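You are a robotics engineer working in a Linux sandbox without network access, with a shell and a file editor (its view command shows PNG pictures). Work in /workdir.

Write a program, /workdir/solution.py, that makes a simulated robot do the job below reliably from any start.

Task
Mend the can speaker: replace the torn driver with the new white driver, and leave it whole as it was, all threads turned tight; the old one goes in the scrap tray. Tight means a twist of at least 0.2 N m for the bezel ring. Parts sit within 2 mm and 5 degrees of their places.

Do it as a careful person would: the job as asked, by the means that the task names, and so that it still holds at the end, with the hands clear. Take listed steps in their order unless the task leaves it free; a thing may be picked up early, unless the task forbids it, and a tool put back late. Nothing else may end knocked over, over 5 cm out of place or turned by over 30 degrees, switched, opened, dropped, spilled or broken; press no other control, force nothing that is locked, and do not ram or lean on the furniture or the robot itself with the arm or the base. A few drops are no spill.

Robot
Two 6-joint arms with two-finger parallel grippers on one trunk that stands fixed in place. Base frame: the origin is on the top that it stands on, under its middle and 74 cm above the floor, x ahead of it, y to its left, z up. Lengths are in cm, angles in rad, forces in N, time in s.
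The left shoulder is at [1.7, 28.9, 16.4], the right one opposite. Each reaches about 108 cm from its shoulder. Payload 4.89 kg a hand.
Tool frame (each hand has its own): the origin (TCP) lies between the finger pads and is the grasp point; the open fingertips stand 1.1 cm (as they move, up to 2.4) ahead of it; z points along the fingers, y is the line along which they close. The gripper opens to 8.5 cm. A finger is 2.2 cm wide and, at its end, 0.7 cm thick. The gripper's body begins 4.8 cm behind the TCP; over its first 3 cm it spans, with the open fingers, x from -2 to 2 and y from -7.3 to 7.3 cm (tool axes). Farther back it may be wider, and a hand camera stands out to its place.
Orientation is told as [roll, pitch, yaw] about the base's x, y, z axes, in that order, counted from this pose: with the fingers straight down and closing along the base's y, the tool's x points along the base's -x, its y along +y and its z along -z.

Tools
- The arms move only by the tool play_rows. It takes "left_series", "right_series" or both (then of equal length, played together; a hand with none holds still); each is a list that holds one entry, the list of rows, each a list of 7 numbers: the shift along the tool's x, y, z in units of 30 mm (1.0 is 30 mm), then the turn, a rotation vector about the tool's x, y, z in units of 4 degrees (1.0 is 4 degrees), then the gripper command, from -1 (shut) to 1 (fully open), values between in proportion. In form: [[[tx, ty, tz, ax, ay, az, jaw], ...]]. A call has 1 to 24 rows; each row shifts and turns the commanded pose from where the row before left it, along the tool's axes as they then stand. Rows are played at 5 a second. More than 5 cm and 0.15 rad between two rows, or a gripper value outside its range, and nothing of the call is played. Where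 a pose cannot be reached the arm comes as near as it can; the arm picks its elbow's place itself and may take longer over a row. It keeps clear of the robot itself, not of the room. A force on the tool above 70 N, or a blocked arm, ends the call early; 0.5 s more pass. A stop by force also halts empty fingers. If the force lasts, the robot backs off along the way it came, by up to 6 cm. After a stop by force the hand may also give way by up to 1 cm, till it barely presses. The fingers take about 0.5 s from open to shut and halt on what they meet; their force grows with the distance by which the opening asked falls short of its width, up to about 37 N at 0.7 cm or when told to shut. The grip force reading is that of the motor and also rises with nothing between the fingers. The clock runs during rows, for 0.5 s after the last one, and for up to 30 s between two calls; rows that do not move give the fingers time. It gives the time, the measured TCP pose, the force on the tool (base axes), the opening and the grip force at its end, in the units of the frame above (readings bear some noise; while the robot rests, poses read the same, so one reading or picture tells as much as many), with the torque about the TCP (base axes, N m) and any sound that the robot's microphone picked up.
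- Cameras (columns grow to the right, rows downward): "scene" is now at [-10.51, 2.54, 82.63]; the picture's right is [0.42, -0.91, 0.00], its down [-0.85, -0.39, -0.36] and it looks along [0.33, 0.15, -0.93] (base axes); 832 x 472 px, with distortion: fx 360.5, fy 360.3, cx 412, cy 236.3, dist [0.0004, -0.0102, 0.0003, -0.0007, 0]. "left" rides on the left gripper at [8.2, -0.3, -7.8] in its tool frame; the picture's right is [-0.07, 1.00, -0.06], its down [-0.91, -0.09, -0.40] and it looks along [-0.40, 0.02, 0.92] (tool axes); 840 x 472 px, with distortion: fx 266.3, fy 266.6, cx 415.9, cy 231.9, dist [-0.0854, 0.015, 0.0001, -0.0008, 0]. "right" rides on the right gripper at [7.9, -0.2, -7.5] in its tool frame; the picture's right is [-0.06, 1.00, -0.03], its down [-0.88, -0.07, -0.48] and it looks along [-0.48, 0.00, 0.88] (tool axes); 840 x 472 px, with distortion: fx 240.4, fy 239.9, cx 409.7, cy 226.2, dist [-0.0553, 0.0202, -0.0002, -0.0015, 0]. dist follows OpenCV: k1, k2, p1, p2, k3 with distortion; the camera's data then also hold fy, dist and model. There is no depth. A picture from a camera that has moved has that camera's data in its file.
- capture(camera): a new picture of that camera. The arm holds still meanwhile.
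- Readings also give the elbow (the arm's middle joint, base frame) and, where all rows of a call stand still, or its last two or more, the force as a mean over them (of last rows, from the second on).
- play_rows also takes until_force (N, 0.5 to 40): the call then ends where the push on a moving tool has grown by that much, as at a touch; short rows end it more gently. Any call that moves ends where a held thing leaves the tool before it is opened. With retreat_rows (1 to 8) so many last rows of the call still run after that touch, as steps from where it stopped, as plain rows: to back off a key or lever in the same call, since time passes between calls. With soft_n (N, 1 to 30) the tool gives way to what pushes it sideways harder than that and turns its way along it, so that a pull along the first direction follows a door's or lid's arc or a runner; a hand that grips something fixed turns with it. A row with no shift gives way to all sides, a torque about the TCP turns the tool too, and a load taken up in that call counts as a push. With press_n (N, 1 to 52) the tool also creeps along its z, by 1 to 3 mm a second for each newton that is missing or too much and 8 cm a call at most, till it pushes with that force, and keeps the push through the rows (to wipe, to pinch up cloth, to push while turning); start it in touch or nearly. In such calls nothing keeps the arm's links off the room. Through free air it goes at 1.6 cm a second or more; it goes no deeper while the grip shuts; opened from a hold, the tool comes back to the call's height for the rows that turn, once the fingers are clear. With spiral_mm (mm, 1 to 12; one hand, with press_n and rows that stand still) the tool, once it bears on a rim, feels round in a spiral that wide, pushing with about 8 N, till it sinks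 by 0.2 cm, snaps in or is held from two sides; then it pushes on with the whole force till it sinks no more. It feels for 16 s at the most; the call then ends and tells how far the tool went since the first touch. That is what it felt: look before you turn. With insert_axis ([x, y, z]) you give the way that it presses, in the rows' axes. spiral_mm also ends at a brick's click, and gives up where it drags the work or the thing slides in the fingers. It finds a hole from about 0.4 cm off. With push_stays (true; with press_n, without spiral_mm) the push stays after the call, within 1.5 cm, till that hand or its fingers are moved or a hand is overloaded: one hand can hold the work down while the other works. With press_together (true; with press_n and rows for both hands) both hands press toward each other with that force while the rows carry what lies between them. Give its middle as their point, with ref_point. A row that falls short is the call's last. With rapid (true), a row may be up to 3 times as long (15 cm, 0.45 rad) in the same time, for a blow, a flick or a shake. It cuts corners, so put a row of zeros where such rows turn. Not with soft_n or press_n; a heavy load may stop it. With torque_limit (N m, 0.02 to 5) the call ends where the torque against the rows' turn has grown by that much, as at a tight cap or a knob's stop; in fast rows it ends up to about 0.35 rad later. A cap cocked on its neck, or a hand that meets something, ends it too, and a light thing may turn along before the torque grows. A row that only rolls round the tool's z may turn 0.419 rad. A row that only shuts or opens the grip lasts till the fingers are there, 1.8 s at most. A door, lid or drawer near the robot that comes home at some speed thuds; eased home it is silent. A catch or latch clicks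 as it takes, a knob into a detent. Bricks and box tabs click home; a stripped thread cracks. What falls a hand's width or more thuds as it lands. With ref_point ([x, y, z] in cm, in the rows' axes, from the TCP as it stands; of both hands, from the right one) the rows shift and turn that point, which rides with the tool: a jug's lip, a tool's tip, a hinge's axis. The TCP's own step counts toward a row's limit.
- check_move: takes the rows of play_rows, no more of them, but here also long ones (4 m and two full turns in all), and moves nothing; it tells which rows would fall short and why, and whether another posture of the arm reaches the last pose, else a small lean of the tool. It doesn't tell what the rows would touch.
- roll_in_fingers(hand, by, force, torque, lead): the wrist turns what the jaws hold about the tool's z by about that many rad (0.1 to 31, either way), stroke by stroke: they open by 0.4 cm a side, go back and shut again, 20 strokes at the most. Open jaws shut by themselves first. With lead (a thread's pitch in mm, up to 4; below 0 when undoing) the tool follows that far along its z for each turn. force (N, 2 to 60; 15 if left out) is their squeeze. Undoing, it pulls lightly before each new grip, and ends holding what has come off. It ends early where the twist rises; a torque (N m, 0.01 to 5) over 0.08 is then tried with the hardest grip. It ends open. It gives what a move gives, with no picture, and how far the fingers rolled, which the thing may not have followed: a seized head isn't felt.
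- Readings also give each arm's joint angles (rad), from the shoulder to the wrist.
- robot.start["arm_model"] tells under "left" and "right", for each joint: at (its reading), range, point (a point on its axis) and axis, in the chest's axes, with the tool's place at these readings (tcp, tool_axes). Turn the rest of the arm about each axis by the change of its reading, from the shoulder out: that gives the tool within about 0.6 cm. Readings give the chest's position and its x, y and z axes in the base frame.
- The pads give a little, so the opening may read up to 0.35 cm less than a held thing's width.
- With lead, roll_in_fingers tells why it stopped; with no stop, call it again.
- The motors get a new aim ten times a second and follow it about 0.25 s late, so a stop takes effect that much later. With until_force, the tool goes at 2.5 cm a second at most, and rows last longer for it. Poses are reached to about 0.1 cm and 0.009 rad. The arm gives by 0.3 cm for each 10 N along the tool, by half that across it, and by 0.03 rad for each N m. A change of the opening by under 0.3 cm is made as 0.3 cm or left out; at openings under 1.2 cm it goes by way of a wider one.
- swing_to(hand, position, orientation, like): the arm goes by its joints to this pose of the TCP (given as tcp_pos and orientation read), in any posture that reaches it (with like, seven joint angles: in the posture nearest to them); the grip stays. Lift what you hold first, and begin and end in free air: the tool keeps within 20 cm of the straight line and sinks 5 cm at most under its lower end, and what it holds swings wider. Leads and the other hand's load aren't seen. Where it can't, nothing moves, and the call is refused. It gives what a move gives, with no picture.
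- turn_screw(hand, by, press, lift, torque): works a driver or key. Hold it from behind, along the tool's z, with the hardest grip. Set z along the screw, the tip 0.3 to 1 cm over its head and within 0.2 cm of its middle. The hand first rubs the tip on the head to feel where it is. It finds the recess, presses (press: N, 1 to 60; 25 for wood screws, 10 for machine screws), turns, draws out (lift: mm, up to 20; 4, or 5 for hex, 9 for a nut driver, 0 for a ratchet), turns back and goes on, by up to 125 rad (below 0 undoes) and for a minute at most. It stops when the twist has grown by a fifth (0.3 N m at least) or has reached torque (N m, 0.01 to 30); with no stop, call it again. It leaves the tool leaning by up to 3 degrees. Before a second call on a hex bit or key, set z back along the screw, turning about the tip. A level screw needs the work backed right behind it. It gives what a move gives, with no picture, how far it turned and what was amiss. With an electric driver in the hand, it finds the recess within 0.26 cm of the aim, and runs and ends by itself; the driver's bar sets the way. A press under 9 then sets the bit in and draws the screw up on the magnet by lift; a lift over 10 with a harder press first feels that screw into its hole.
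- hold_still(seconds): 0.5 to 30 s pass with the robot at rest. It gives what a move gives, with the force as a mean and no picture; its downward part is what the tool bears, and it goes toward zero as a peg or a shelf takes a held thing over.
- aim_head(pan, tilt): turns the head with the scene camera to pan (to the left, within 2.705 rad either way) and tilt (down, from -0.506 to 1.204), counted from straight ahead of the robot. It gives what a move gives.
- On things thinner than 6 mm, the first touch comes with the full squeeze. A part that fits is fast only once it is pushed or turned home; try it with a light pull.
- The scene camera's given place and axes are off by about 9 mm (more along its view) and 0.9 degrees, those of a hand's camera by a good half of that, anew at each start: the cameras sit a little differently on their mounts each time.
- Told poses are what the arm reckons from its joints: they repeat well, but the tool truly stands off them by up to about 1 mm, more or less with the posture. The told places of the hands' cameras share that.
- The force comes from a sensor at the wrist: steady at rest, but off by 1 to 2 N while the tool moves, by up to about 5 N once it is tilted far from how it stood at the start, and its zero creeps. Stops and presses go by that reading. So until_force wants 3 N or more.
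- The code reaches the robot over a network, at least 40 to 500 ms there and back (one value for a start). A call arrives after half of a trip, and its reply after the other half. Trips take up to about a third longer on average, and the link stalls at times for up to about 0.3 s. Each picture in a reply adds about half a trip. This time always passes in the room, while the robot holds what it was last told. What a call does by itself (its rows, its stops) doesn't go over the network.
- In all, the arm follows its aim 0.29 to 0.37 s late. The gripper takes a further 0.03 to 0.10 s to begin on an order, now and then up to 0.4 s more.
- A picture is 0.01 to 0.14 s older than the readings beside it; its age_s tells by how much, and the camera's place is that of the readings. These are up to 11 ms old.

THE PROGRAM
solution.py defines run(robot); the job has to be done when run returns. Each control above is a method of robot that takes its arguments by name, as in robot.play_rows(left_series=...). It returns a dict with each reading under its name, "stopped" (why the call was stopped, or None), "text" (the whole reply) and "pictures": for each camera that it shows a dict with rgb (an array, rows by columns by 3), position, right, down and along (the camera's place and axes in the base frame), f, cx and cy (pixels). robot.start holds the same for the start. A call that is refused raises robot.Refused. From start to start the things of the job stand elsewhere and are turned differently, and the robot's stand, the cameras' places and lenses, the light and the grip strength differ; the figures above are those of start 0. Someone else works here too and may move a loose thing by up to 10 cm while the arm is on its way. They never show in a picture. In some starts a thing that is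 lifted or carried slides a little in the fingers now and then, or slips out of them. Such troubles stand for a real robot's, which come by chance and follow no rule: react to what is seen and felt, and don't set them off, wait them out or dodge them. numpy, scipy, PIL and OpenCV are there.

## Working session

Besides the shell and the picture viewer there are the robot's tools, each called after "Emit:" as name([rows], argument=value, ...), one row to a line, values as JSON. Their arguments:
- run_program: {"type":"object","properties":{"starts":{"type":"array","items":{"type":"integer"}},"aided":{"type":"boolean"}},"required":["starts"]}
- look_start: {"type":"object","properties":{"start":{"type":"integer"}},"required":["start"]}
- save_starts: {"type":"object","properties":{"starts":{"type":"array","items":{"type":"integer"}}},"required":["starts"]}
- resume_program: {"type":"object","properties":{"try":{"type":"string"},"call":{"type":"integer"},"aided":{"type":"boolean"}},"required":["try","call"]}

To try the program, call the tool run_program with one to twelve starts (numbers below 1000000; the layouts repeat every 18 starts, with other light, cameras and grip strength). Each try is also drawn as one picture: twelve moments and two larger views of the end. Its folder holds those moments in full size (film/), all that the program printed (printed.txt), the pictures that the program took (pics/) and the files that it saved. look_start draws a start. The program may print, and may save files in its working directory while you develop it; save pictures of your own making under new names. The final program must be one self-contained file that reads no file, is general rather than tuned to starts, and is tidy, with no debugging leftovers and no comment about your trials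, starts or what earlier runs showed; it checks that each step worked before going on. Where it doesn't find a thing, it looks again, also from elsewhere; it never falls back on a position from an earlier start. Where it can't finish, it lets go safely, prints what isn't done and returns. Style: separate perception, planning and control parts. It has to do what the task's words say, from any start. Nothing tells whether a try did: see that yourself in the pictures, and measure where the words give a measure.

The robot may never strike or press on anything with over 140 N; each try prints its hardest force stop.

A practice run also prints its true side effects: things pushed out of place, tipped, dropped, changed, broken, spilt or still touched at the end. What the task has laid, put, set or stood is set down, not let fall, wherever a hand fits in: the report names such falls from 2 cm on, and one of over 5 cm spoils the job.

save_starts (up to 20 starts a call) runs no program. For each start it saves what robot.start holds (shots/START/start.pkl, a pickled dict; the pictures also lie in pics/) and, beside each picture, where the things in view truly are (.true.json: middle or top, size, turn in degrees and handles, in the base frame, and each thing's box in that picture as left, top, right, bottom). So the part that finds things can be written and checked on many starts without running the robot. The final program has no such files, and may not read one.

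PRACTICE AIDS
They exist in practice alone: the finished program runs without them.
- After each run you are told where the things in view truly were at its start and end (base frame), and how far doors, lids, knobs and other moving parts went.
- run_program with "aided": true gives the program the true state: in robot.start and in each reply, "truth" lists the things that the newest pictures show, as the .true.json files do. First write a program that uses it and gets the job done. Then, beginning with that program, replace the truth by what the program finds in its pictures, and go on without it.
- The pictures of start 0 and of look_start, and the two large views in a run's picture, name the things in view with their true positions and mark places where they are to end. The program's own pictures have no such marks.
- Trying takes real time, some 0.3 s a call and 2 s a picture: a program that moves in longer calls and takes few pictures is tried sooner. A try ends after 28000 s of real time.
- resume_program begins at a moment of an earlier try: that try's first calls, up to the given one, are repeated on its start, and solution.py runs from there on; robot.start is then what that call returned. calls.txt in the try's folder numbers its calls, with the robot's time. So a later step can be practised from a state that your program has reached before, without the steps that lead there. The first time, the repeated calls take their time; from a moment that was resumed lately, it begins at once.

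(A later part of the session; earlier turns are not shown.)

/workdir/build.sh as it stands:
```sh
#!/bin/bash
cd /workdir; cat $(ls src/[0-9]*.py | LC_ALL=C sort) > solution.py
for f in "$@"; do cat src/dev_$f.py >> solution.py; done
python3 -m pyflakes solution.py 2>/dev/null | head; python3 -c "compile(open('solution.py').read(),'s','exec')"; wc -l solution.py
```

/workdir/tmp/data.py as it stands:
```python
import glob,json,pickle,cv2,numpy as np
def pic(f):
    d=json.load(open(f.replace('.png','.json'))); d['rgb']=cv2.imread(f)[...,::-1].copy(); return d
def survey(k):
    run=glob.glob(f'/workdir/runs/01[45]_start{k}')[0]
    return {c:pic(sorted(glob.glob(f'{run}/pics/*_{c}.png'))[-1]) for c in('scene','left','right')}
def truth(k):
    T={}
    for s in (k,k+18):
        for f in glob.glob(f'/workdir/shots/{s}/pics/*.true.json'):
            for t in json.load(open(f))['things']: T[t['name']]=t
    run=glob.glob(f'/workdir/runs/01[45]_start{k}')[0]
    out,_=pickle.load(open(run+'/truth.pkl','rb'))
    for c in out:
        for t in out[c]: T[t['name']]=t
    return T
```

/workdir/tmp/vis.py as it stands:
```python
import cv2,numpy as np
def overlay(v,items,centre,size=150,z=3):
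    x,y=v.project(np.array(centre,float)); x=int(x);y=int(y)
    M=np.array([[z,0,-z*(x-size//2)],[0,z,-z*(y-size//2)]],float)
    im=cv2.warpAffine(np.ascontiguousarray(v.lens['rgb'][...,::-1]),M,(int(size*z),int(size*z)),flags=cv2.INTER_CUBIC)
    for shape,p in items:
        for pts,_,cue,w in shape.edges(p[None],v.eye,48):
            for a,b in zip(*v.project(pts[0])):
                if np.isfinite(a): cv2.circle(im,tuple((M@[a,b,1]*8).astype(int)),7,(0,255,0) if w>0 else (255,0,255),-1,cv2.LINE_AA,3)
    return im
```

```bash
cd /workdir && cat src/6_skills.py
```

```text
class Worker:
    """Looks at, takes and puts the things, and keeps the model of them up to date."""

    def __init__(self, robot):
        self.rig, self.world = Rig(robot), World()
        self.mounts = {}
        self.last_seen = {}
        self.held = None

    # ----- getting about -----

    def hand(self, side):
        hand = Hand(self.rig.pose(side), self.rig.opening(side))
        if self.held and self.held.side == side:
            hand.load = load_balls(self.world.shape(self.held.part), self.held.place, self.held.pose)
        return hand

    def space(self, side):
        return Space(side, self.world.table, self.world.solids(), self.hand(OTHER[side]), self.world.snags)

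    def go(self, side, goal, space=None):
        if pose_distance(self.rig.pose(side), goal) > 1.0:
            way = Router(space or self.space(side), self.hand(side), goal).way()
            self.rig.move(side, way[1:], 2.0 if self.held else 4.0)

    def leave_start(self):
        """Brings both hands to rest, high above whatever may stand on the table."""
        self.rig.aim_head(0.0, 1.2)
        for side in SIDES:
            self.rig.rise(side, max(38 - self.rig.pose(side)[2], 0), 3.0)
        for side in sorted(SIDES, key=lambda side: -self.space(side).gap(REST[side], self.hand(side))[0]):
            self.go(side, REST[side], replace(self.space(side), table=30.0))

    def rest(self, first):
        for side in (first, OTHER[first]):
            self.go(side, REST[side])
            self.rig.grip(side, FULL_OPENING)

    def back_off(self, side):
        """Opens the fingers from what they squeeze and lifts them straight up, as far as there is room."""
        if self.rig.is_squeezing(side):
            self.rig.grip(side, min(self.rig.opening(side) + 1.3, FULL_OPENING))
        hand = self.hand(side)
        poses = shifted(hand.pose, np.outer(np.arange(0, 9, 0.5), UP))
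        gaps = replace(self.space(side), solids=self.world.solids(without=LOOSE_THINGS)).gap(poses, hand)
        clear = np.logical_and.accumulate((gaps > min(gaps[0] - 0.1, 1)) & (poses[:, 2] < self.world.table + 12))
        if clear.any():
            self.rig.move(side, poses[clear][-1:], 1.5)

    def withdraw(self):
        """Brings both hands to rest from wherever they are, the one that works from above first."""
        def lateness(side):
            pose = self.rig.pose(side)
            return pose[2] > 30, pose[4]

        for side in sorted(SIDES, key=lateness):
            self.back_off(side)
            self.go(side, REST[side])
            self.rig.grip(side, FULL_OPENING)

    # ----- looking and feeling -----

    def view(self, camera):
        return View(self.rig.picture(camera), self.mounts.get(camera, np.zeros(6)))

    def note_places(self, views, things):
        """Finds those of the things that are not where they were; tells which needed ones stay missing."""
        world = self.world
        gone = [thing for thing in things if not is_in_place(views, world, thing)]
        self.last_seen.update({thing: world.places.pop(thing) for thing in gone if thing in world.places})
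        for thing in gone:
            place = find_on_table(views, world, thing, self.last_seen.get(thing))
            if place is None and thing is TORN_DRIVER and TRAY in world.places:
                place = find_in_tray(views, world)
            if place is not None:
                if thing is CAN and thing in self.last_seen:
                    place[3] = self.last_seen[CAN][3]
                world.places[thing] = place
        return [thing for thing in gone if thing not in (*world.places, BOARD, BRASS_DRIVER)]

    def survey(self):
        """Looks over the table from the resting hands, and from elsewhere for what they miss."""
        world, views = self.world, [self.view(side) for side in SIDES]
        missing = self.note_places(views, [thing for thing in LOOSE_THINGS if thing not in world.stack])
        for side, pose in OUTLOOKS:
            if missing and self.space(side).gap(pose, self.hand(side))[0] > TRAVEL_GAP:
                self.go(side, pose)
                missing = self.note_places([self.view(side)], missing)
                self.go(side, REST[side])
        if missing and missing[-1] in PARTS and self.note_on_can(views, missing[-1]):
            missing = self.note_places(views, missing[:-1])
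        if missing:
            self.last_seen.pop(missing[0], None)
            raise Failure(f"the {missing[0].name} is nowhere to be seen")

    def note_on_can(self, views, part):
        """Tells whether a part that slipped has come to lie on the can."""
        world = self.world
        seat = shifted({**self.last_seen, **world.places}.get(CAN, np.zeros(5)), part.seat * world.scale * UP)
        place = find(views, part, seat, np.zeros(5), CERTAIN)
        if place is not None:
            world.stack.append(part)
            world.places[part] = np.r_[place[:4], world.scale]
        return place is not None

    def survey_room(self):
        world, scene = self.world, self.view("scene")
        leaflet = find_leaflet(scene, world.table)
        if leaflet is not None:
            world.places[LEAFLET] = leaflet
        self.survey()
        world.front_edge = find_front_edge([scene, *map(self.view, SIDES)], world)

    def sight(self, view, thing):
        """Measures from close by where the thing stands."""
        world = self.world
        thing = thing if thing in world.places else CAN
        place = look(view, world.shape(thing), world.places[thing], free_height=thing in world.stack)
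        if place is None:
            raise Failure(f"the {thing.name} is not where it was")
        world.places[thing] = place

    def calibrate(self):
        """Finds how the hands' cameras sit on their mounts, and with that the table's height."""
        world = self.world
        top = world.places[CAN][:3] + SPEAKER.height * world.scale * UP
        sightings = {side: [] for side in SIDES}
        for side in SIDES:
            self.go(OTHER[side], ASIDE[OTHER[side]])
            for pose in plan_viewpoints(self.space(side), self.hand(side), top, 6):
                self.go(side, pose)
                seen = sighting(View(self.rig.picture(side)), SPEAKER, world.places[CAN])
                sightings[side] += [seen] if seen else []
            self.rest(side)
        self.mounts, top, scale = solve_mounts(sightings, top, world.scale)
        world.resize(top[2] - SPEAKER.height * scale, scale)
        world.places[CAN][:2] = top[:2]

    def hover_over(self, side, part, yaw, tilt):
        """Looks at the part from close by and stops just above it; tells the pose that grasps it."""
        def way_in():
            return approach(part, grasp_poses(part, self.world.place(part), yaw, tilt))

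        self.rig.grip(side, clear_opening(part, self.world.scale))
        self.go(side, way_in()[0])
        self.sight(self.view(side), part)
        _, near, grasp = way_in()
        self.rig.move(side, [near], 1.5)
        return grasp

    def feel_top(self):
        """How far above its seat the topmost part on the can stands, as the fingertips feel it."""
        world, rig, part = self.world, self.rig, self.world.stack[-1]
        carry = plan_carry(world, part, [world.seat(part)], tilts=np.zeros(1))
        if carry is None:
            raise Failure("there is no room above the can")
        side, opening = carry.side, part.bore * world.scale
        self.go(OTHER[side], carry.idle)
        pose = self.hover_over(side, part, carry.yaw_from, 0.0)
        pose[2] = world.seat(part)[2] + part.height * world.scale + fingertip_reach(opening)
        rig.move(side, [shifted(pose, 2.5 * UP)], 1.0)
        rig.grip(side, opening)
        height = rig.touch(side, 3.2) - pose[2]
        rig.rise(side, 2.5)
        self.rest(side)
        return height

    # ----- taking and putting -----

    def reach_for(self, side, part, yaw, tilt):
        grasp = self.hover_over(side, part, yaw, tilt)
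        self.rig.move(side, [grasp], 0.45, until_force=6.0)
        self.rig.settle(side, grasp)
        self.shut_on(side, part)

    def shut_on(self, side, part):
        if abs(self.rig.grip(side, 0.0) - 2 * part.radius * self.world.scale) > 0.3:
            raise Failure(f"the {side} hand did not get hold of the {part.name}")

    def note_taken(self, side, part, place):
        self.held = Grip(side, part, self.rig.pose(side), place)
        self.world.remove(part)

    def note_loss(self):
        """Forgets the held part if it has slipped out of the fingers; tells whether it has."""
        lost = self.held is not None and not self.rig.is_squeezing(self.held.side)
        if lost:
            self.last_seen[self.held.part] = self.held.place_at(self.rig.pose(self.held.side))
            self.held = None
        return lost

    def take(self, carry, part):
        self.go(OTHER[carry.side], carry.idle)
        self.reach_for(carry.side, part, carry.yaw_from, carry.tilt)
        self.note_taken(carry.side, part, self.world.place(part))
        self.rig.rise(carry.side, CAN_LIFT if part is CAN else part.headroom)

    def check_grip(self, view):
        """Measures how the held part sits in the fingers."""
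        grip, pose = self.held, self.rig.pose(self.held.side)
        expected = grip.place_at(pose)
        place = look(view, grip.part, expected, 1.3, free_height=True)
        if place is not None and abs(place[2] - expected[2]) < 0.25:
            place = look(view, grip.part, expected, 1.3)
        if place is None:
            raise Failure(f"the {grip.part.name} does not sit in the fingers as it did")
        self.held = replace(grip, pose=np.r_[pose[:4], grip.pose[4]], place=place)

    def lower(self, pose):
        """Sets the held part down from above the pose; tells how far above it the part came to rest."""
        side = self.held.side
        clearance = self.rig.pose(side)[2] - pose[2]
        self.rig.settle(side, shifted(pose, clearance * UP))
        height = self.rig.touch(side, clearance + 1.4) - pose[2]
        if not self.rig.is_squeezing(side):
            raise Failure(f"the {self.held.part.name} slipped out of the fingers")
        return height

    def let_go(self):
        """Opens the fingers and lifts them clear."""
        side, part = self.held.side, self.held.part
        self.held = None
        self.rig.rise(side, 0.1)
        self.rig.grip(side, clear_opening(part, self.world.scale))
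        self.rig.rise(side, part.headroom, 1.5)

    def set_down(self, carry):
        """Puts the held part on the table or into the tray."""
        side, part = self.held.side, self.held.part
        self.go(OTHER[side], carry.idle)
        pose = self.held.pose_for(carry.target, carry.yaw_to)
        self.go(side, shifted(pose, (CAN_LIFT if part is CAN else part.headroom) * UP))
        height = self.lower(pose)
        if not -1.2 < height < (CAN_LIFT + 0.3 if part is CAN else 1.2):
            pose = self.rig.pose(side)
            self.rig.rise(side, 1.5)
            raise Blocked(side, pose, f"the {part.name} found no firm stand")
        place = self.held.place_at(self.rig.pose(side))
        self.world.places[part] = np.r_[place[:2], carry.target[2], place[3:]]
        self.let_go()

    def seat(self, carry):
        """Puts the held part on the can, trying a little off to the sides if it does not drop in."""
        side, part, world = self.held.side, self.held.part, self.world
        limit = 0.7 if part is WHITE_DRIVER else part.proud + SEATED
        for ahead, aside in SEAT_SEARCH:
            self.go(side, approach(part, self.held.pose_for(world.seat(part), carry.yaw_to))[0])
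            view = self.view(side)
            self.check_grip(view)
            self.sight(view, CAN)
            target = shifted(world.seat(part), [ahead, aside] @ heading(carry.yaw_to + np.array([0, np.pi / 2])))
            _, near, pose = approach(part, self.held.pose_for(target, carry.yaw_to))
            self.rig.move(side, [near, shifted(pose, part.height * UP)], 1.0)
            if self.lower(pose) < limit:
                world.stack.append(part)
                self.let_go()
                return
            self.rig.move(side, [near], 1.0)
        raise Failure(f"the {part.name} does not go into its seat")


class RingTurner:
    """Turns the bezel ring stroke by stroke while the other hand holds the can."""

    def __init__(self, worker, vise):
        self.worker, self.rig, self.world, self.vise = worker, worker.rig, worker.world, vise
        self.side = OTHER[vise.holder]
        self.opening = clear_opening(RING, self.world.scale)
        self.idle_force, self.idle_twist = np.zeros(3), 0.0

    def poses(self, yaws, lift):
        return shifted(grasp_poses(RING, self.world.seat(RING), yaws, TURNING_TILT), np.multiply.outer(lift, UP))

    def arc(self, start, end, lift, step, feed=0.0):
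        yaws = np.linspace(start, end, 2 + int(abs(end - start) / step))[1:]
        return self.rig.rows_through(self.side, self.poses(yaws, lift + feed * (yaws - start)))

    def yaw(self):
        return self.vise.yaw + (self.rig.pose(self.side)[3] - self.vise.yaw + np.pi) % (2 * np.pi) - np.pi

    def pull(self):
        return self.idle_force[2] - self.rig.force(self.side)[2]

    def twist(self):
        return self.rig.twist(self.side) - self.idle_twist

    def close_in(self):
        vise, middle = self.vise, (self.vise.low + self.vise.high) / 2
        self.worker.reach_for(vise.holder, CAN_FOOT, vise.yaw, vise.tilt)
        point, axes = self.rig.frame(vise.holder)
        self.world.places[CAN][:2] += axes[:2, 1] * ((point - self.world.places[CAN][:3])[:2] @ axes[:2, 1])
        _, near, grasp = approach(RING, self.poses(middle, 0.0))
        self.rig.grip(self.side, self.opening)
        self.worker.go(self.side, near)
        self.rig.move(self.side, [grasp], 0.45, until_force=6.0)

    def swing_open(self, yaw, lift):
        self.rig.grip(self.side, self.opening)
        if self.rig.play(self.side, self.arc(self.yaw(), yaw, lift, 8 * DEG)):
            raise Failure("the turning hand met something")

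    def regrip(self, yaw, lift):
        self.swing_open(yaw, lift)
        self.idle_force, self.idle_twist = self.rig.force(self.side), self.rig.twist(self.side)
        self.worker.shut_on(self.side, RING)

    def stroke(self, start, end, lift, step, torque):
        """Takes a new grip at the start and turns; tells by how much, and whether the ring resisted."""
        self.regrip(start, lift)
        stopped = self.rig.play(self.side, self.arc(start, end, lift, step, THREAD_LEAD), torque_limit=torque)
        return abs(self.yaw() - start), bool(stopped)

    def comes_off(self):
        for lifted in (0.25, 0.5):
            self.rig.rise(self.side, 0.25)
            if self.pull() > 3.0:
                self.rig.rise(self.side, -lifted)
                return False
        return True

    def unscrew(self):
        """Ends with the ring in the turning hand and the other hand at rest."""
        turned = 0.0
        while turned < THREAD_TURN or not self.comes_off():
            if turned > 2 * THREAD_TURN:
                raise Failure("the bezel ring does not come off")
            lift = THREAD_LEAD * min(turned, THREAD_TURN)
            turned += max(self.stroke(self.vise.low, self.vise.high, lift, 6 * DEG, 1.5)[0], 0.5)
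        self.worker.note_taken(self.side, RING, shifted(self.world.seat(RING), (RING.proud + 0.5) * UP))
        self.rig.rise(self.side, RING.headroom - 0.6)
        self.rig.grip(self.vise.holder, clear_opening(CAN, self.world.scale))
        self.worker.go(self.vise.holder, REST[self.vise.holder])

    def firm_up(self, lift):
        """Turns on in small steps; tells whether the ring comes to bear well over the twist asked for."""
        if self.yaw() - self.vise.low < 30 * DEG:
            self.regrip(self.vise.high, lift)
        before, after = self.poses(np.array([0, -2 * DEG]), 0.0)
        twists = np.zeros(6)
        for _ in range(15):
            self.rig.play(self.side, self.rig.rows_through(self.side, np.linspace(before, after, 4)[1:], before))
            twists = np.r_[twists[1:], self.twist()]
            if twists[-1] > 2.3 * TIGHT or twists[-2:].min() > 1.7 * TIGHT or twists.min() > 1.25 * TIGHT:
                return True
        return False

    def tighten(self):
        turned = 0.0
        while turned < 2 * THREAD_TURN:
            lift = THREAD_LEAD * max(THREAD_TURN - turned, 0.0)
            angle, resisted = self.stroke(self.vise.high, self.vise.low, lift, 5 * DEG, TIGHT)
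            turned += max(angle, 1.0 if resisted else 0.5)
            if resisted and self.firm_up(lift):
                self.swing_open((self.vise.low + self.vise.high) / 2, 0.0)
                return
        raise Failure("the bezel ring does not get tight")
```

```bash
cd /workdir && cat src/7_job.py src/dev_log.py; cat lg.sh; cat tmp/load.py
```

```text
# ======================================================================================
# The job
# ======================================================================================

MOST_FAILURES = 10


class Repair:
    """Picks each step from how the things stand, so that it can go on after any mishap."""

    def __init__(self, robot):
        self.worker = Worker(robot)
        self.world = self.worker.world
        self.ready = False
        self.work_spot = None      # where the can was found fit to be worked on
        self.home = None           # where the can has to be put back
        self.tight = False

    def is_seated(self, part):
        return part in self.world.stack and part not in self.world.places

    def is_scrapped(self):
        return TORN_DRIVER in self.world.places and self.world.support(self.world.places[TORN_DRIVER]) is TRAY

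    def next_step(self):
        stack = self.world.stack
        if not self.ready:
            return self.get_ready
        if not self.tight and (self.work_spot is None or distance(self.work_spot, self.world.place(CAN)) > 1.5):
            return self.make_room
        if stack != MENDED[:len(stack)] or not all(map(self.is_seated, stack[:-1])):
            return self.take_off_ring if self.is_seated(RING) else partial(self.put_aside, stack[-1])
        if not self.is_scrapped():
            return partial(self.put_aside, TORN_DRIVER)
        for part in MENDED:
            if not self.is_seated(part):
                return partial(self.fit, part)
        if not self.tight:
            return self.tighten_ring
        return None if self.home is None else self.put_can_back

    def undone(self):
        goals = {"the torn driver is not in the tray": self.is_scrapped(),
                 "the white driver is not in the can": self.is_seated(WHITE_DRIVER),
                 "the speaker is not closed tight": self.tight,
                 "the speaker is not back at its place": self.home is None}
        return [complaint for complaint, reached in goals.items() if not reached]

    def planned(self, part, *choices):
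        """The carry to the first choice of targets that has one within reach."""
        for targets in choices:
            carry = plan_carry(self.world, part, targets, self.worker.held)
            if carry:
                return carry
        raise Failure(f"there is no room to move the {part.name}")

    def parking_spots(self, part):
        near = self.worker.held.place if part is CAN else self.world.place(CAN)
        return free_spots(self.world, part, near, 2.5)[:25]

    def planned_aside(self, part):
        return self.planned(part, tray_spots(self.world) if part is TORN_DRIVER else [], self.parking_spots(part))

    def move(self, part, carry):
        if not self.worker.held:
            self.worker.take(carry, part)
        self.worker.set_down(carry)
        self.worker.rest(carry.side)

    def turner(self):
        vise = plan_vise(self.world)
        if vise is None:
            self.work_spot = None
            raise Failure("there is no room for both hands at the can")
        turner = RingTurner(self.worker, vise)
        turner.close_in()
        return turner

    # ----- steps -----

    def get_ready(self):
        self.worker.leave_start()
        self.worker.survey_room()
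        self.worker.calibrate()
        self.world.places = {CAN: self.world.places[CAN]}
        self.worker.survey_room()
        self.ready = True

    def make_room(self):
        carry = plan_work_spot(self.world)
        if carry:
            self.worker.take(carry, CAN)
            if self.home is None:
                self.home = self.worker.held.place
            self.move(CAN, carry)
        self.work_spot = self.world.place(CAN).copy()

    def take_off_ring(self):
        self.turner().unscrew()
        self.put_aside(RING)

    def put_aside(self, part):
        self.move(part, self.planned_aside(part))

    def fit(self, part):
        seat = self.world.seat(part)
        carry = self.planned(part, [seat], self.parking_spots(part))
        if carry.target is not seat:
            self.move(part, carry)
            raise Failure(f"the {part.name} had to be brought nearer first")
        self.worker.take(carry, part)
        self.worker.seat(carry)
        self.worker.rest(carry.side)
        if self.worker.feel_top() > part.proud + SEATED:
            self.world.places[part] = self.world.seat(part)
            raise Failure(f"the {part.name} stands too high")

    def tighten_ring(self):
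        self.turner().tighten()
        self.worker.withdraw()
        if self.worker.feel_top() > SEATED:
            self.world.places[GRILLE] = self.world.seat(GRILLE)
            raise Failure("the bezel ring got tight before it was all the way down")
        self.tight = True

    def put_can_back(self):
        nearby = [np.r_[spot[:3], self.home[3:]] for spot in free_spots(self.world, CAN, self.home, 1.0)[:8]]
        self.move(CAN, self.planned(CAN, [self.home], nearby))
        self.home = None

    # ----- mishaps -----

    def recover(self, failure):
        """Frees both hands, brings them to rest and looks at how the things stand now."""
        worker = self.worker
        if not worker.note_loss():
            self.world.snags = [*self.world.snags, failure] if isinstance(failure, Blocked) else []
        if worker.held:
            self.put_aside(worker.held.part)
        worker.withdraw()
        if self.ready:
            worker.survey()

    def give_up(self):
        worker = self.worker
        with suppress(Failure):
            worker.note_loss()
            if worker.held:
                worker.rig.touch(worker.held.side, worker.rig.pose(worker.held.side)[2] - self.world.table)
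                worker.let_go()
        with suppress(Failure):
            worker.withdraw()
        print("Not done:", "; ".join(self.undone()) or "the last look at the work")

    def carry_out(self):
        failures = []
        while len(failures) < MOST_FAILURES:
            try:
                if failures:
                    self.recover(failures[-1])
                for step in iter(self.next_step, None):
                    step()
                    self.worker.survey()
                print("The speaker is mended.")
                return
            except Failure as failure:
                print("Trouble:", failure)
                failures.append(failure)
        self.give_up()


def run(robot):
    Repair(robot).carry_out()

# ---------------- development logging ----------------
import pickle, traceback, time
np.set_printoptions(precision=2, suppress=True, linewidth=200)
_L = dict(n=0, depth=0, t=0, truth={}, looks=[], caps=[], calls=0, states={})
_f = open('log.txt', 'w')
def log(*a):
    print('%6.1f #%d' % (_L['t'], _L['calls']), ' ' * _L['depth'], *a, file=_f, flush=True)
def _s(x):
    if isinstance(x, (Round, Panel)): return x.name
    if isinstance(x, Carry): return 'Carry(%s%s t%d %d>%d %s)' % (x.side, '*' if x.idle[2] > 50 else '', round(x.tilt / DEG), round(x.yaw_from / DEG), round(x.yaw_to / DEG), x.target[:3])
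    if isinstance(x, Vise): return 'Vise(%s t%d y%d %d..%d)' % (x.holder, round(x.tilt / DEG), round(x.yaw / DEG), round(x.low / DEG), round(x.high / DEG))
    if isinstance(x, float): return '%.2f' % x
    if isinstance(x, (list, tuple)): return '[' + ' '.join(map(_s, x[:3])) + ']'
    if isinstance(x, (str, int, np.ndarray, np.bool_)) or x is None: return str(x)
    return '.'
_TN = {'can': 'can speaker', 'grille': 'domed grille', 'brass driver': 'full-range driver'}
def _foot(t): return np.r_[t['centre'][:2], t['foot_top_z'][0]]
class _Spy:
    def __init__(s, r): s._r = r; s.start = r.start; s.Refused = r.Refused
    def __getattr__(s, name):
        def call(**k):
            r = getattr(s._r, name)(**k)
            _L['calls'] += 1
            if 't' in r: _L['t'] = r['t']; _L['last'] = {a: b for a, b in r.items() if a not in ('pictures', 'truth', 'text')}
            if _L['calls'] > 900: raise RuntimeError('too many calls')
            for a in r:
                if 'out of reach' in a: log('SHORT', a[:5], r[a])
            if r.get('stopped'): log('STOP', r['stopped'][:110])
            for line in r['text'].split('\n'):
                if 'ound' in line and 'round' not in line: log('SOUND', line)
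            if name == 'capture':
                _L['n'] += 1; r['pictures'][k['camera']]['n'] = _L['n']
                T = {t['name']: t for t in r.get('truth') or []}
                for n, t in T.items():
                    o = _L['truth'].get(n)
                    if o and 'centre' in t and (np.linalg.norm(np.subtract(t['centre'], o['centre'])) > 0.15 or abs(t['tilt'] - o['tilt']) > 2):
                        log('   truth', n, t['centre'], 'yaw', t['yaw'], 'tilt', t['tilt'])
                _L['truth'].update(T); _L['caps'].append((k['camera'], dict(_L['truth']), list(T), _L.get('last')))
            return r
        return call
def _wrap(owner, name, extra=None, quiet=False):
    f = owner[name] if isinstance(owner, dict) else getattr(owner, name)
    def g(*a, **k):
        head = name + '(' + ' '.join(x for x in map(_s, a) if x != '.') + ')'
        if not quiet: log(head)
        _L['depth'] += 1
        try: r = f(*a, **k)
        except Failure as e:
            if not getattr(e, 'told', 0): log('FAIL', head, e); e.told = 1
            raise
        finally: _L['depth'] -= 1
        if r is not None or extra or quiet: log(head if quiet else '', '->', _s(r), extra(*a) if extra else '')
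        return r
    if isinstance(owner, dict): owner[name] = g
    else: setattr(owner, name, g)
_look = look
def look(view, shape, place, *a, **k):
    r = _look(view, shape, place, *a, **k)
    t = _L['truth'].get(_TN.get(shape.name, shape.name))
    log('look', shape.name, 'pic', view.lens['n'], 'moved', None if r is None else (r - place)[:3], 'err', (r[:3] - _foot(t)) if t and r is not None else '', 'score %.2f' % view.likeness(shape, (place if r is None else r)[None], .16)[0])
    _L['looks'].append(dict(n=view.lens['n'], name=shape.name, stack=[p.name for p in _L['world'].stack], guess=place.copy(), result=r, eye=view.eye, axes=view.axes))
    return r
def _ft(rig, side): return 'F%s M%s' % (rig.force(side), np.array(rig.readings[side + '_moment']))
for _c in (Worker, RingTurner, Repair):
    for _n, _v in list(vars(_c).items()):
        if callable(_v) and _n[0] != '_' and _n not in 'hand space view poses arc yaw steps parking_spots stroke shut_on turner pull twist next_step is_seated is_scrapped planned_aside regrip swing_open carry_out hover_over note_taken'.split():
            _wrap(_c, _n, quiet=_n in 'go note_places planned lower comes_off'.split())
_wrap(RingTurner, 'stroke', lambda s, *a: _ft(s.rig, s.side) + ' u%s %.2f' % (s.idle_force, s.idle_twist) + ' | ' + _ft(s.rig, s.vise.holder), True)
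_wrap(RingTurner, 'pull', None, True)
_wrap(RingTurner, 'twist', lambda s: 'yaw %.1f ' % (s.yaw() / DEG) + _ft(s.rig, s.side) + ' | ' + _ft(s.rig, s.vise.holder), True)
_wrap(Worker, 'shut_on', lambda s, side, p: 'w %.2f %s %s' % (s.rig.opening(side), s.rig.pose(side), s.rig.force(side)), True)
_wrap(Rig, 'touch', lambda s, side, *a: _ft(s, side), True)
_fot0 = find_on_table
def find_on_table(views, world, thing, near=None):
    r = _fot0(views, world, thing, near); t = _L['truth'].get(_TN.get(thing.name, thing.name))
    if r is not None or thing is not BRASS_DRIVER: log('found', thing.name, 'pic', views[0].lens['n'], r, 'err', (r[:3] - _foot(t)) if t and r is not None else '')
    return r
_sm = solve_mounts
def solve_mounts(*a):
    r = _sm(*a); log('mount', *[(m[:3] / DEG, m[3:]) for m in r[0].values()], r[1], '%.3f' % r[2], _L['truth'].get('bezel ring')); return r
_ri = RingTurner.__init__
def _ri2(s, w, v): log(_s(v)); _ri(s, w, v)
RingTurner.__init__ = _ri2
_wi = Worker.__init__
def _wi2(s, r): _wi(s, r); _L['world'] = s.world
Worker.__init__ = _wi2
MOST_FAILURES = 4
_run = run
def run(robot):
    try: _run(_Spy(robot))
    except Exception: log(traceback.format_exc()); print(traceback.format_exc()[-600:])
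    finally:
        log('END', [(n, t.get('centre'), t.get('yaw'), t.get('tilt')) for n, t in _L['truth'].items()])
        pickle.dump((_L['looks'], _L['caps']), open('looks.pkl', 'wb'))
#!/bin/bash
# lg.sh run pattern before after
grep -v "STOP stopped\| rest(\|survey()" runs/$1/log.txt | grep -m${5:-1} -B$3 -A$4 "$2" | sed 's/  */ /g; s/-> None//' | cut -c1-170
import sys,time,glob; sys.path[:0]=['/workdir/tmp','/workdir']
from data import *
from mos import mos
from vis import overlay
for _f in sorted(glob.glob('/workdir/src/[0-9]*.py')): exec(compile(open(_f).read(),_f,'exec'))
np.set_printoptions(precision=2,suppress=True,linewidth=200)
BYNAME={t.name:t for t in (TRAY,BOARD,CAN,WHITE_DRIVER,BRASS_DRIVER,LEAFLET,RING,GRILLE,TORN_DRIVER)}
def world_of(k):
    a,b,c,d=pickle.load(open('/workdir/tmp/worlds.pkl','rb'))[k%18]
    return World(a,b,c,{BYNAME[n]:p for n,p in d.items()})
TN={'can':'can speaker','grille':'domed grille','brass driver':'full-range driver'}
class Run:
    def __init__(s,d):
        s.d=d if d.startswith('/') else '/workdir/runs/'+d; s.looks,s.caps=pickle.load(open(s.d+'/looks.pkl','rb'))[:2]
        s.files=[f for f in sorted(glob.glob(s.d+'/pics/*.png')) if not f.split('/')[-1].startswith('000')]
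        s.files=s.files[len(s.files)-len(s.caps):]
        s.fix={}
        for l in s.looks:
            p=json.load(open(s.files[l['n']-1].replace('.png','.json'))); A=np.array([p['right'],p['down'],p['along']]).T
            s.fix[s.caps[l['n']-1][0]]=np.r_[Rotation.from_matrix(A.T@l['axes']).as_rotvec(),A.T@(l['eye']-p['position'])]
    def view(s,n,fix=True): return View(pic(s.files[n-1]),s.fix.get(s.caps[n-1][0],np.zeros(6)) if fix else np.zeros(6))
    def foot(s,n,name):
        t=s.caps[n-1][1][TN.get(name,name)]; return np.r_[t['centre'][:2],t['foot_top_z'][0]]
```

```bash
cd /workdir && ./build.sh log
```

```text
1700 solution.py
```

Emit:
run_program(starts=[100,102,103,104], aided=true)

```text
start 100: the program ran to its end; ended at 560 s after 319 calls; force stops 0; side effects: none; picture: runs/025_start100/film.png
truly, at the start (base frame, cm): can speaker middle [19.1, 3.4, 2.4], turned 121.0 degrees; white driver middle [17.8, -11.3, 0.8], turned 12.0 degrees; domed grille middle [19.1, 3.4, 6.4], turned 121.0 degrees; bezel ring middle [19.1, 3.4, 5.8], turned 121.0 degrees; scrap top [9.0, 17.3, -0.1], turned 116.0 degrees
truly, at the end (base frame, cm): can speaker middle [19.3, 3.6, 2.4], turned 120.0 degrees; domed grille middle [19.3, 3.6, 6.4], turned 122.0 degrees; bezel ring middle [19.3, 3.6, 5.8], turned 130.0 degrees; torn driver middle [10.0, 15.1, 1.2], turned 121.0 degrees; scrap top [9.0, 17.4, -0.1], turned 116.0 degrees; spares board middle [11.3, -23.1, 0.0], turned 69.0 degrees; scrap tray middle [9.0, 17.4, 0.5], turned 116.0 degrees
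The speaker is mended.

start 102: the program ran to its end; ended at 755 s after 390 calls; force stops 0; side effects: none; picture: runs/025_start102/film.png
truly, at the start (base frame, cm): can speaker middle [13.9, 3.3, 2.1], turned -15.0 degrees; white driver middle [13.9, 15.5, 1.5], turned 144.0 degrees; domed grille middle [13.9, 3.3, 6.1], turned -15.0 degrees; bezel ring middle [13.9, 3.3, 5.5], turned -15.0 degrees; scrap top [9.4, -17.8, -0.3], turned -97.0 degrees; leaflet middle [33.5, -1.3, 11.6], turned -89.0 degrees
truly, at the end (base frame, cm): can speaker middle [13.8, 3.5, 2.1], turned -14.0 degrees; domed grille middle [13.7, 3.5, 6.1], turned -17.0 degrees; bezel ring middle [13.8, 3.5, 5.5], turned 6.0 degrees; torn driver middle [9.8, -15.6, 0.9], turned -10.0 degrees; scrap top [9.4, -17.8, -0.3], turned -97.0 degrees; leaflet middle [33.5, -1.3, 11.6], turned -89.0 degrees; scrap tray middle [9.4, -17.8, 0.2], turned -97.0 degrees; spares board middle [5.7, 20.5, -0.3], turned -87.0 degrees
Trouble: the right hand was held up (stopped in row 15 (right hand): the held thing left the tool; the commanded pose is now the measured one)
The speaker is mended.

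start 103: the program ran to its end; ended at 749 s after 374 calls; force stops 0; side effects: none; picture: runs/025_start103/film.png
truly, at the start (base frame, cm): can speaker middle [2.9, 11.5, 3.0], turned 112.0 degrees; white driver middle [1.3, -20.4, 2.1], turned 155.0 degrees; domed grille middle [2.9, 11.5, 7.4], turned 112.0 degrees; bezel ring middle [2.9, 11.5, 6.8], turned -125.0 degrees; scrap top [13.5, 28.1, 0.2], turned 93.0 degrees
truly, at the end (base frame, cm): can speaker middle [3.1, 11.4, 3.0], turned 118.0 degrees; domed grille middle [3.1, 11.4, 7.4], turned 117.0 degrees; bezel ring middle [3.1, 11.4, 6.8], turned 130.0 degrees; torn driver middle [13.6, 26.7, 1.6], turned 115.0 degrees; scrap top [13.5, 28.1, 0.2], turned 93.0 degrees; full-range driver middle [26.5, -37.8, 1.3], turned 67.0 degrees; spares board middle [10.0, -17.0, 0.3], turned 83.0 degrees; scrap tray middle [13.5, 28.1, 0.8], turned 93.0 degrees
The speaker is mended.

start 104: the program ran to its end; ended at 62 s after 40 calls; force stops 0; side effects: none; picture: runs/025_start104/film.png
truly, at the start (base frame, cm): can speaker middle [10.4, 1.4, 3.0], turned 98.0 degrees; white driver middle [4.7, -25.7, 2.1], turned -9.0 degrees; domed grille middle [10.4, 1.4, 7.4], turned 98.0 degrees; bezel ring middle [10.4, 1.4, 6.8], turned 98.0 degrees; scrap top [6.6, 15.4, 0.2], turned 101.0 degrees; full-range driver middle [30.1, -49.2, 1.3], turned 57.0 degrees
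truly, at the end (base frame, cm): can speaker middle [10.4, 1.4, 3.0], turned 98.0 degrees; white driver middle [4.7, -25.7, 2.1], turned -9.0 degrees; domed grille middle [10.4, 1.4, 7.4], turned 98.0 degrees; bezel ring middle [10.4, 1.4, 6.8], turned 98.0 degrees; scrap top [6.6, 15.4, 0.2], turned 101.0 degrees; spares board middle [12.0, -25.6, 0.3], turned 98.0 degrees; scrap tray middle [6.6, 15.4, 0.8], turned 101.0 degrees
Trouble: there is no clear way for the right hand
Trouble: there is no clear way for the right hand
Trouble: there is no clear way for the right hand
Trouble: there is no clear way for the right hand
Not done: the torn driver is not in the tray; the white driver is not in the can; the speaker is not closed tight
```

```bash
cd /workdir && for s in 100 102 103; do echo == $s; ./lg.sh 025_start$s "firm_up" 3 22 | cut -c1-150; done
```

```text
== 100
 500.5 #284 stroke(-0.44 -2.01 0.09 0.09 0.20) -> [1.57 False] F[-7.6 -4.5 3.8] M[-0.09 0.1 0.07] u[ 0.2 1.2 -0.2] -0.05 | F[ 6.9 3.4 -1.5] M[0.28 0.4
 507.5 #287 shut_on(left bezel ring)  w 5.51 [19.17 3.64 7.17 -0.44 -0.35] [-2.9 -2.1 1.8]
 511.7 #288 stroke(-0.44 -2.01 0.04 0.09 0.20) -> [1.32 True] F[-0.5 0. -0.5] M[-0.02 -0.03 -0.17] u[ 0. 0.7 -0.2] -0.04 | F[ 4.4 -1.5 -1.2] M[0.32 0.
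 511.7 #288 firm_up(0.04)
 517.3 #291 shut_on(left bezel ring)  w 5.51 [19.03 3.66 7.1 -0.44 -0.35] [0.1 4.5 0.2]
 518.7 #292 twist() -> 0.28 yaw -26.7 F[ 3.2 1.9 -0.2] M[-0.1 -0.13 0.22] | F[ 0.2 -2.5 -1.7] M[0.32 0.21 0.09]
 520.0 #293 twist() -> 0.28 yaw -28.5 F[ 2.7 2.2 -0.2] M[-0.15 -0.11 0.22] | F[ 0.1 -2.3 -2.1] M[0.44 0.18 0.06]
 521.3 #294 twist() -> 0.30 yaw -30.3 F[ 3.2 3.9 -0.4] M[-0.01 -0.1 0.24] | F[ 0.8 -4. -2.4] M[0.39 0.27 0.07]
 522.6 #295 twist() -> 0.33 yaw -32.6 F[2.2 1.7 0.2] M[-0.01 -0.1 0.27] | F[ 0.5 -2.5 -2.3] M[ 0.33 0.18 -0.07]
 524.0 #296 twist() -> 0.38 yaw -34.4 F[ 2.5 2.9 -0.3] M[ 0.05 -0.13 0.32] | F[ 0.6 -3.1 -2.3] M[ 0.34 0.25 -0.01]
 525.3 #297 twist() -> 0.42 yaw -36.7 F[ 2.1 7.5 -0.4] M[-0.25 -0.13 0.36] | F[ 0.5 -7.5 -2. ] M[ 0.8 0.27 -0.03]
 525.3 #297 -> True 
 529.0 #299 withdraw()
 529.0 #299 back_off(left)
 534.5 #301 go(left [30. 16. 36. 0. 0.5])  
 535.6 #302 back_off(right)
 541.8 #305 go(right [ 30. -16. 36. 0. 0.5])  
 542.9 #306 feel_top()
 542.9 #306 go(right [ 30. -16. 36. 0. 0.5])  
 546.3 #308 go(left [21.79 3.41 12.63 0. 0. ])  
 546.3 #309 truth can speaker [19.3, 3.6, 2.4] yaw 120.0 tilt 0
 546.3 #309 truth white driver [19.3, 3.6, 4.7] yaw 12.0 tilt 0
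 546.3 #309 truth domed grille [19.3, 3.6, 6.4] yaw 122.0 tilt 0
 546.3 #309 truth bezel ring [19.3, 3.6, 5.8] yaw 130.0 tilt 0
 546.3 #309 sight(bezel ring)
 546.3 #309 look can pic 52 moved [0. 0.17 0. ] err [-0.01 -0.02 -0.11] score 0.94
== 102
 668.3 #338 stroke(-0.52 -1.92 0.00 0.09 0.20) -> [1.39 False] F[-2.6 -5.8 -5.2] M[-0.28 -0.06 0.08] u[0.7 0.7 0.1] -0.03 | F[0.7 6.3 4.4] M[-0.03 -0.
 675.4 #341 shut_on(left bezel ring)  w 5.51 [16.69 4.23 7.07 -0.53 -0.35] [-1.4 -2.6 -0.9]
 677.9 #342 stroke(-0.52 -1.92 0.00 0.09 0.20) -> [0.55 True] F[-0.8 1.3 -0.4] M[-0.14 -0.06 -0.32] u[ 0.4 0.5 -0.4] -0.03 | F[ 1. -0.8 1.6] M[-0.04 -
 677.9 #342 firm_up(0.00)
 679.4 #343 twist() -> 0.36 yaw -62.4 F[-0.8 -2.2 -0.1] M[ 0.03 -0.49 0.33] | F[-0.5 4. 0.9] M[-0.48 0.28 -0.39]
 680.9 #344 twist() -> 0.32 yaw -64.2 F[ 2.8 -1.6 -0.6] M[-0.12 0.03 0.29] | F[-2.8 3.4 1.3] M[-0.35 -0.19 -0.39]
 682.4 #345 twist() -> 0.60 yaw -65.7 F[ 2.8 0.2 -0.2] M[-0.2 -0.09 0.57] | F[-2.9 1.5 1.4] M[-0.2 -0.12 -0.64]
 682.4 #345 -> True 
 684.8 #347 withdraw()
 684.8 #347 back_off(left)
 690.9 #349 go(left [30. 16. 36. 0. 0.5])  
 692.1 #350 back_off(right)
 698.9 #353 go(right [ 30. -16. 36. 0. 0.5])  
 700.3 #354 feel_top()
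 700.3 #354 go(right [ 30. -16. 36. 0. 0.5])  
 704.2 #356 go(left [19.4 3.97 12.45 0. 0. ])  
 704.2 #357 truth bezel ring [16.9, 4.0, 5.5] yaw 6.0 tilt 0
 704.2 #357 sight(bezel ring)
 704.2 #357 look can pic 53 moved [-0.03 0.02 0. ] err [-0.03 -0.01 -0.03] score 0.95
 714.0 #362 touch(left 3.20) -> 8.96 F[-0.5 0.2 4.9] M[0.11 0.06 0.01]
 718.0 #364 go(left [30. 16. 36. 0. 0.5])  
 719.4 #365 go(right [ 30. -16. 36. 0. 0.5])  
 719.4 #365 -> -0.08 
 719.4 #367 note_places([. .] [scrap tray spares board can]) -> [] 
 719.4 #367 put_can_back()
 719.4 #367 planned(can [[13.87 3.37 -0.73 0. 1. ]] [[13. 4. -0.73 0. 1. ] [15. 4. -0.73 0. 1. ] [13. 2. -0.73 0. 1. ]]) -> Carry(left t0 -20>-20 [13.
== 103
 654.3 #319 stroke(1.66 0.09 0.00 0.09 0.20) -> [1.56 False] F[ 8. -1.7 2.8] M[0.15 0.03 0.1 ] u[-0.1 -1.7 0.3] -0.04 | F[-4.7 -1.3 2.6] M[ 0.16 -0.09
 661.3 #322 shut_on(right bezel ring)  w 6.07 [14.84 7.77 7.98 1.66 -0.36] [ 5.3 -1.8 2. ]
 662.9 #323 stroke(1.66 0.09 0.00 0.09 0.20) -> [0.20 True] F[ 0.8 -1.6 -0.2] M[ 0.26 -0.12 -0.26] u[ 0.9 -1.7 0.4] -0.01 | F[-0.2 -2.1 0.8] M[0.2 0.0
 662.9 #323 firm_up(0.00)
 664.5 #324 twist() -> 0.20 yaw 82.7 F[ 2.2 -3.7 2.1] M[0.22 0.31 0.19] | F[-1.1 -2.8 1.3] M[ 0.11 -0.27 -0.3 ]
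 666.0 #325 twist() -> 0.13 yaw 80.8 F[ 0.7 -1.1 0. ] M[ 0.28 -0.09 0.12] | F[-0.2 -2.9 1.1] M[ 0.21 0.12 -0.23]
 667.5 #326 twist() -> 0.27 yaw 78.5 F[ 0. -1.8 0. ] M[ 0.16 -0.04 0.26] | F[ 0.2 -2.3 0.6] M[ 0.22 0. -0.38]
 669.0 #327 twist() -> 0.32 yaw 76.8 F[ 1.4 -3.1 1.9] M[0.18 0.29 0.31] | F[-0.8 -1.5 3.2] M[ 0.18 -0.26 -0.44]
 670.5 #328 twist() -> 0.33 yaw 74.9 F[ 1.5 -1.1 0.5] M[0.2 0.15 0.32] | F[ 0.1 -3.3 0.6] M[ 0.09 -0.07 -0.37]
 672.0 #329 twist() -> 0.39 yaw 72.7 F[ 0.8 -4.2 2. ] M[0.25 0.26 0.38] | F[0.3 0.4 4.3] M[ 0.16 -0.15 -0.55]
 673.5 #330 twist() -> 0.29 yaw 70.7 F[-1.1 -4.7 2.7] M[0.19 0.11 0.28] | F[2. 2. 4.9] M[ 0.34 0.01 -0.32]
 675.0 #331 twist() -> 0.38 yaw 69.0 F[-1.8 -1.3 -0.4] M[0.26 0.11 0.37] | F[ 1.7 -2.1 0.6] M[ 0.18 -0.04 -0.39]
 675.0 #331 -> True 
 677.9 #333 withdraw()
 677.9 #333 back_off(right)
 682.5 #335 go(right [ 30. -16. 36. 0. 0.5])  
 683.8 #336 back_off(left)
 690.0 #339 go(left [30. 16. 36. 0. 0.5])  
 691.3 #340 feel_top()
 691.3 #340 go(left [30. 16. 36. 0. 0.5])  
 695.7 #342 go(right [17.37 8.08 13.67 0. 0. ])  
 695.7 #343 truth can speaker [14.8, 8.1, 3.0] yaw 118.0 tilt 0
 695.7 #343 truth white driver [14.8, 8.1, 5.6] yaw 151.0 tilt 0
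 695.7 #343 truth domed grille [14.8, 8.1, 7.4] yaw 117.0 tilt 0
 695.7 #343 truth bezel ring [14.8, 8.1, 6.8] yaw 130.0 tilt 0
 695.7 #343 sight(bezel ring)
```

```bash
cd /workdir && grep -h -A8 "feel_top" runs/025_start10[023]/log.txt | grep -v "look\|go(\|sight\|STOP\|rest" | sed 's/  */ /g' | cut -c1-120 | head -40; ./lg.sh 025_start104 FAIL 12 6
```

```text
 298.9 #171 feel_top()
 302.3 #174 truth white driver [19.2, 3.4, 4.7] yaw 12.0 tilt 0
 310.6 #179 touch(left 3.20) -> 8.16 F[-0.9 -0.3 4.9] M[ 0.05 -0.06 0.03]
--
 347.6 #203 feel_top()
 351.1 #206 truth domed grille [19.2, 3.4, 6.4] yaw 121.0 tilt 0
 359.6 #211 touch(left 3.20) -> 9.37 F[-1.1 1.4 6.1] M[-0.03 -0.05 -0.01]
--
 395.2 #236 feel_top()
 398.5 #239 truth bezel ring [19.1, 3.5, 6.1] yaw 35.0 tilt 0
 406.5 #244 touch(left 3.20) -> 9.56 F[-0.8 1.2 5.5] M[ 0.03 -0.02 -0.01]
--
 542.9 #306 feel_top()
 546.3 #309 truth can speaker [19.3, 3.6, 2.4] yaw 120.0 tilt 0
 546.3 #309 truth white driver [19.3, 3.6, 4.7] yaw 12.0 tilt 0
 546.3 #309 truth domed grille [19.3, 3.6, 6.4] yaw 122.0 tilt 0
 546.3 #309 truth bezel ring [19.3, 3.6, 5.8] yaw 130.0 tilt 0
--
 406.6 #211 feel_top()
 410.4 #214 truth white driver [16.9, 4.0, 4.5] yaw 144.0 tilt 0
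 420.1 #219 touch(left 3.20) -> 7.96 F[-0.9 0.3 5. ] M[ 0.09 -0.05 0. ]
--
 461.6 #244 feel_top()
 465.4 #247 truth domed grille [16.9, 4.0, 6.1] yaw -17.0 tilt 0
 475.6 #252 touch(left 3.20) -> 9.16 F[-1.1 0.8 5.2] M[ 0.08 -0.04 0.01]
--
 515.4 #274 feel_top()
 519.2 #277 truth bezel ring [16.9, 3.9, 6.0] yaw 114.0 tilt 0
 528.5 #282 touch(left 3.20) -> 9.42 F[-0.9 0.2 5.3] M[ 0.16 -0.02 0.03]
--
 700.3 #354 feel_top()
 704.2 #357 truth bezel ring [16.9, 4.0, 5.5] yaw 6.0 tilt 0
 714.0 #362 touch(left 3.20) -> 8.96 F[-0.5 0.2 4.9] M[0.11 0.06 0.01]
--
 394.8 #189 feel_top()
 399.0 #192 truth white driver [15.0, 8.0, 5.6] yaw 152.0 tilt 0
 408.8 #197 touch(right 3.20) -> 9.19 F[-0.8 -1.3 4.9] M[ 0.05 -0.09 -0.01]
--
 452.1 #223 feel_top()
 456.4 #226 truth domed grille [15.1, 8.0, 7.4] yaw 118.0 tilt 0
 0.0 #0 get_ready()
 0.0 #0 leave_start()
 5.8 #4 go(left [30. 16. 36. 0. 0.5])  
 7.9 #5 go(right [ 30. -16. 36. 0. 0.5])  
 7.9 #5 survey_room()
 7.9 #8 found scrap tray pic 2 [ 6.82 14.93 0. -1.39 1. ] err [ 0.22 -0.47 0.2 ]
 7.9 #8 found spares board pic 2 [ 12.3 -25.42 0. -1.4 0.94] err [0.3 0.18 0.2 ]
 7.9 #8 found can pic 2 [10.7 1.1 0. 0. 1.03] err [ 0.3 -0.3 0.2]
 7.9 #8 found white driver pic 2 [ 4.7 -26. 0.9 0. 1.03] err [-0. -0.3 0.2]
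 7.9 #8 note_places([. .] [scrap tray spares board can]) -> [] 
 7.9 #10 calibrate()
 7.9 #10 FAIL go(right [ 7. -5. 60. 1.2 0. ]) there is no clear way for the right hand
 7.9 #10 recover()
 7.9 #10 note_loss()
 7.9 #10 -> False 
 7.9 #10 withdraw()
 7.9 #10 back_off(left)
 7.9 #10 go(left [30. 16. 36. 0. 0.5])  
```

```bash
cd /workdir && cat src/dev_probe.py; ls runs | tr '\n' ' '; grep -h -A12 "feel_top" runs/025_start10[023]/log.txt | grep -E "^ *[0-9.]+ #[0-9]+ +->|feel_top" | sed 's/  */ /g' | tr '\n' ' '; echo; ./lg.sh 025_start100 "unscrew" 3 8
```

```text
np.set_printoptions(precision=2, suppress=True, linewidth=200)
def run(robot):
    w = Worker(robot); rig = w.rig; side = 'right'; rig.asked_opening[side] = 0
    for d in (-3, 1, 2, -3, 1):
        p = rig.pose(side); s = rig.follow(side, [p, shifted(p, d * UP)], 0.5); print(d, s, rig.pose(side), [k for k in rig.readings if not k.startswith(('left_', 'right_'))])
002_start1 003_start0 004_start0 005_start10 006_start10 007_start10 008_start10 009_start10 010_start10 012_start10 013_start10 014_start0 014_start1 014_start2 014_start3 014_start4 014_start5 014_start6 014_start7 014_start8 015_start10 015_start11 015_start12 015_start13 015_start14 015_start15 015_start16 015_start17 015_start9 016_start0 016_start10 016_start12 016_start7 017_start0 017_start1 017_start10 017_start12 017_start13 017_start14 017_start7 017_start9 018_start100 018_start101 018_start102 018_start103 018_start104 018_start105 018_start106 018_start107 019_start101 020_start105 021_start103 022_start0 023_start107 024_start103 025_start100 025_start102 025_start103 025_start104  298.9 #171 feel_top()  315.7 #182 -> -0.06   347.6 #203 feel_top()  364.7 #214 -> -0.01   395.2 #236 feel_top()  411.3 #247 -> 0.33   542.9 #306 feel_top()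  406.6 #211 feel_top()  425.7 #222 -> -0.08   461.6 #244 feel_top()  481.4 #255 -> -0.03   515.4 #274 feel_top()  534.0 #285 -> 0.38   700.3 #354 feel_top()  719.4 #365 -> -0.08   394.8 #189 feel_top()  414.8 #200 -> -0.13   452.1 #223 feel_top()  472.4 #234 -> -0.08   521.3 #265 feel_top()  541.1 #276 -> 0.33   691.3 #340 feel_top() 
 83.0 #52 look can pic 27 moved [0.12 0.01 0. ] err [ 0.18 -0.01 -0.11] score 0.89
 91.8 #56 shut_on(right can)  w 5.43 [19.55 2.62 2.02 -1.23 1.1 ] [ 3.1 0.1 -1.4]
 97.0 #58 go(left [19.16 3.7 10.47 -1.22 -0.35])  
 99.4 #59 unscrew()
 103.1 #61 shut_on(left bezel ring)  w 5.47 [19.36 3.71 7.06 -2. -0.35] [-2.9 -0.9 0.6]
 106.9 #62 stroke(-2.01 -0.44 0.00 0.10 1.50) -> [1.57 False] F[-1.9 2.2 -0.3] M[-0.03 -0.07 -0.04] u[-0.4 -0.4 -0.4] 0.05 | F[ 5.2 1.1 -0.3] M[0.03 0.28 0.24]
 112.9 #65 shut_on(left bezel ring)  w 5.47 [19.29 3.75 7.13 -2.01 -0.35] [-0.5 -0.5 0. ]
 116.6 #66 stroke(-2.01 -0.44 0.05 0.10 1.50) -> [1.57 False] F[-4.3 3.2 3.6] M[-0.21 0.1 -0.11] u[-0.2 -0.4 -0.4] 0.00 | F[ 5.4 1.3 -0.3] M[0.33 0.42 0.36]
 123.5 #69 shut_on(left bezel ring)  w 5.47 [19.32 3.68 7.06 -2.01 -0.35] [-5.4 3.4 1.1]
 127.3 #70 stroke(-2.01 -0.44 0.10 0.10 1.50) -> [1.56 False] F[-2.4 -2.1 -0.4] M[ 0.14 0.23 -0.1 ] u[ 0. -0.2 -0.3] 0.03 | F[5.7 3.9 0. ] M[-0.26 0.19 0.37]
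 134.1 #73 shut_on(left bezel ring)  w 5.47 [19.43 3.7 7.29 -2.01 -0.35] [-5.7 2.5 1.3]
 137.8 #74 stroke(-2.01 -0.44 0.15 0.10 1.50) -> [1.57 False] F[-3.8 4.5 4.3] M[-0.06 0.06 -0.1 ] u[-0.2 -0.5 -0.4] 0.02 | F[ 7.8 -2.3 -1.6] M[0.22 0.39 0.35]
```

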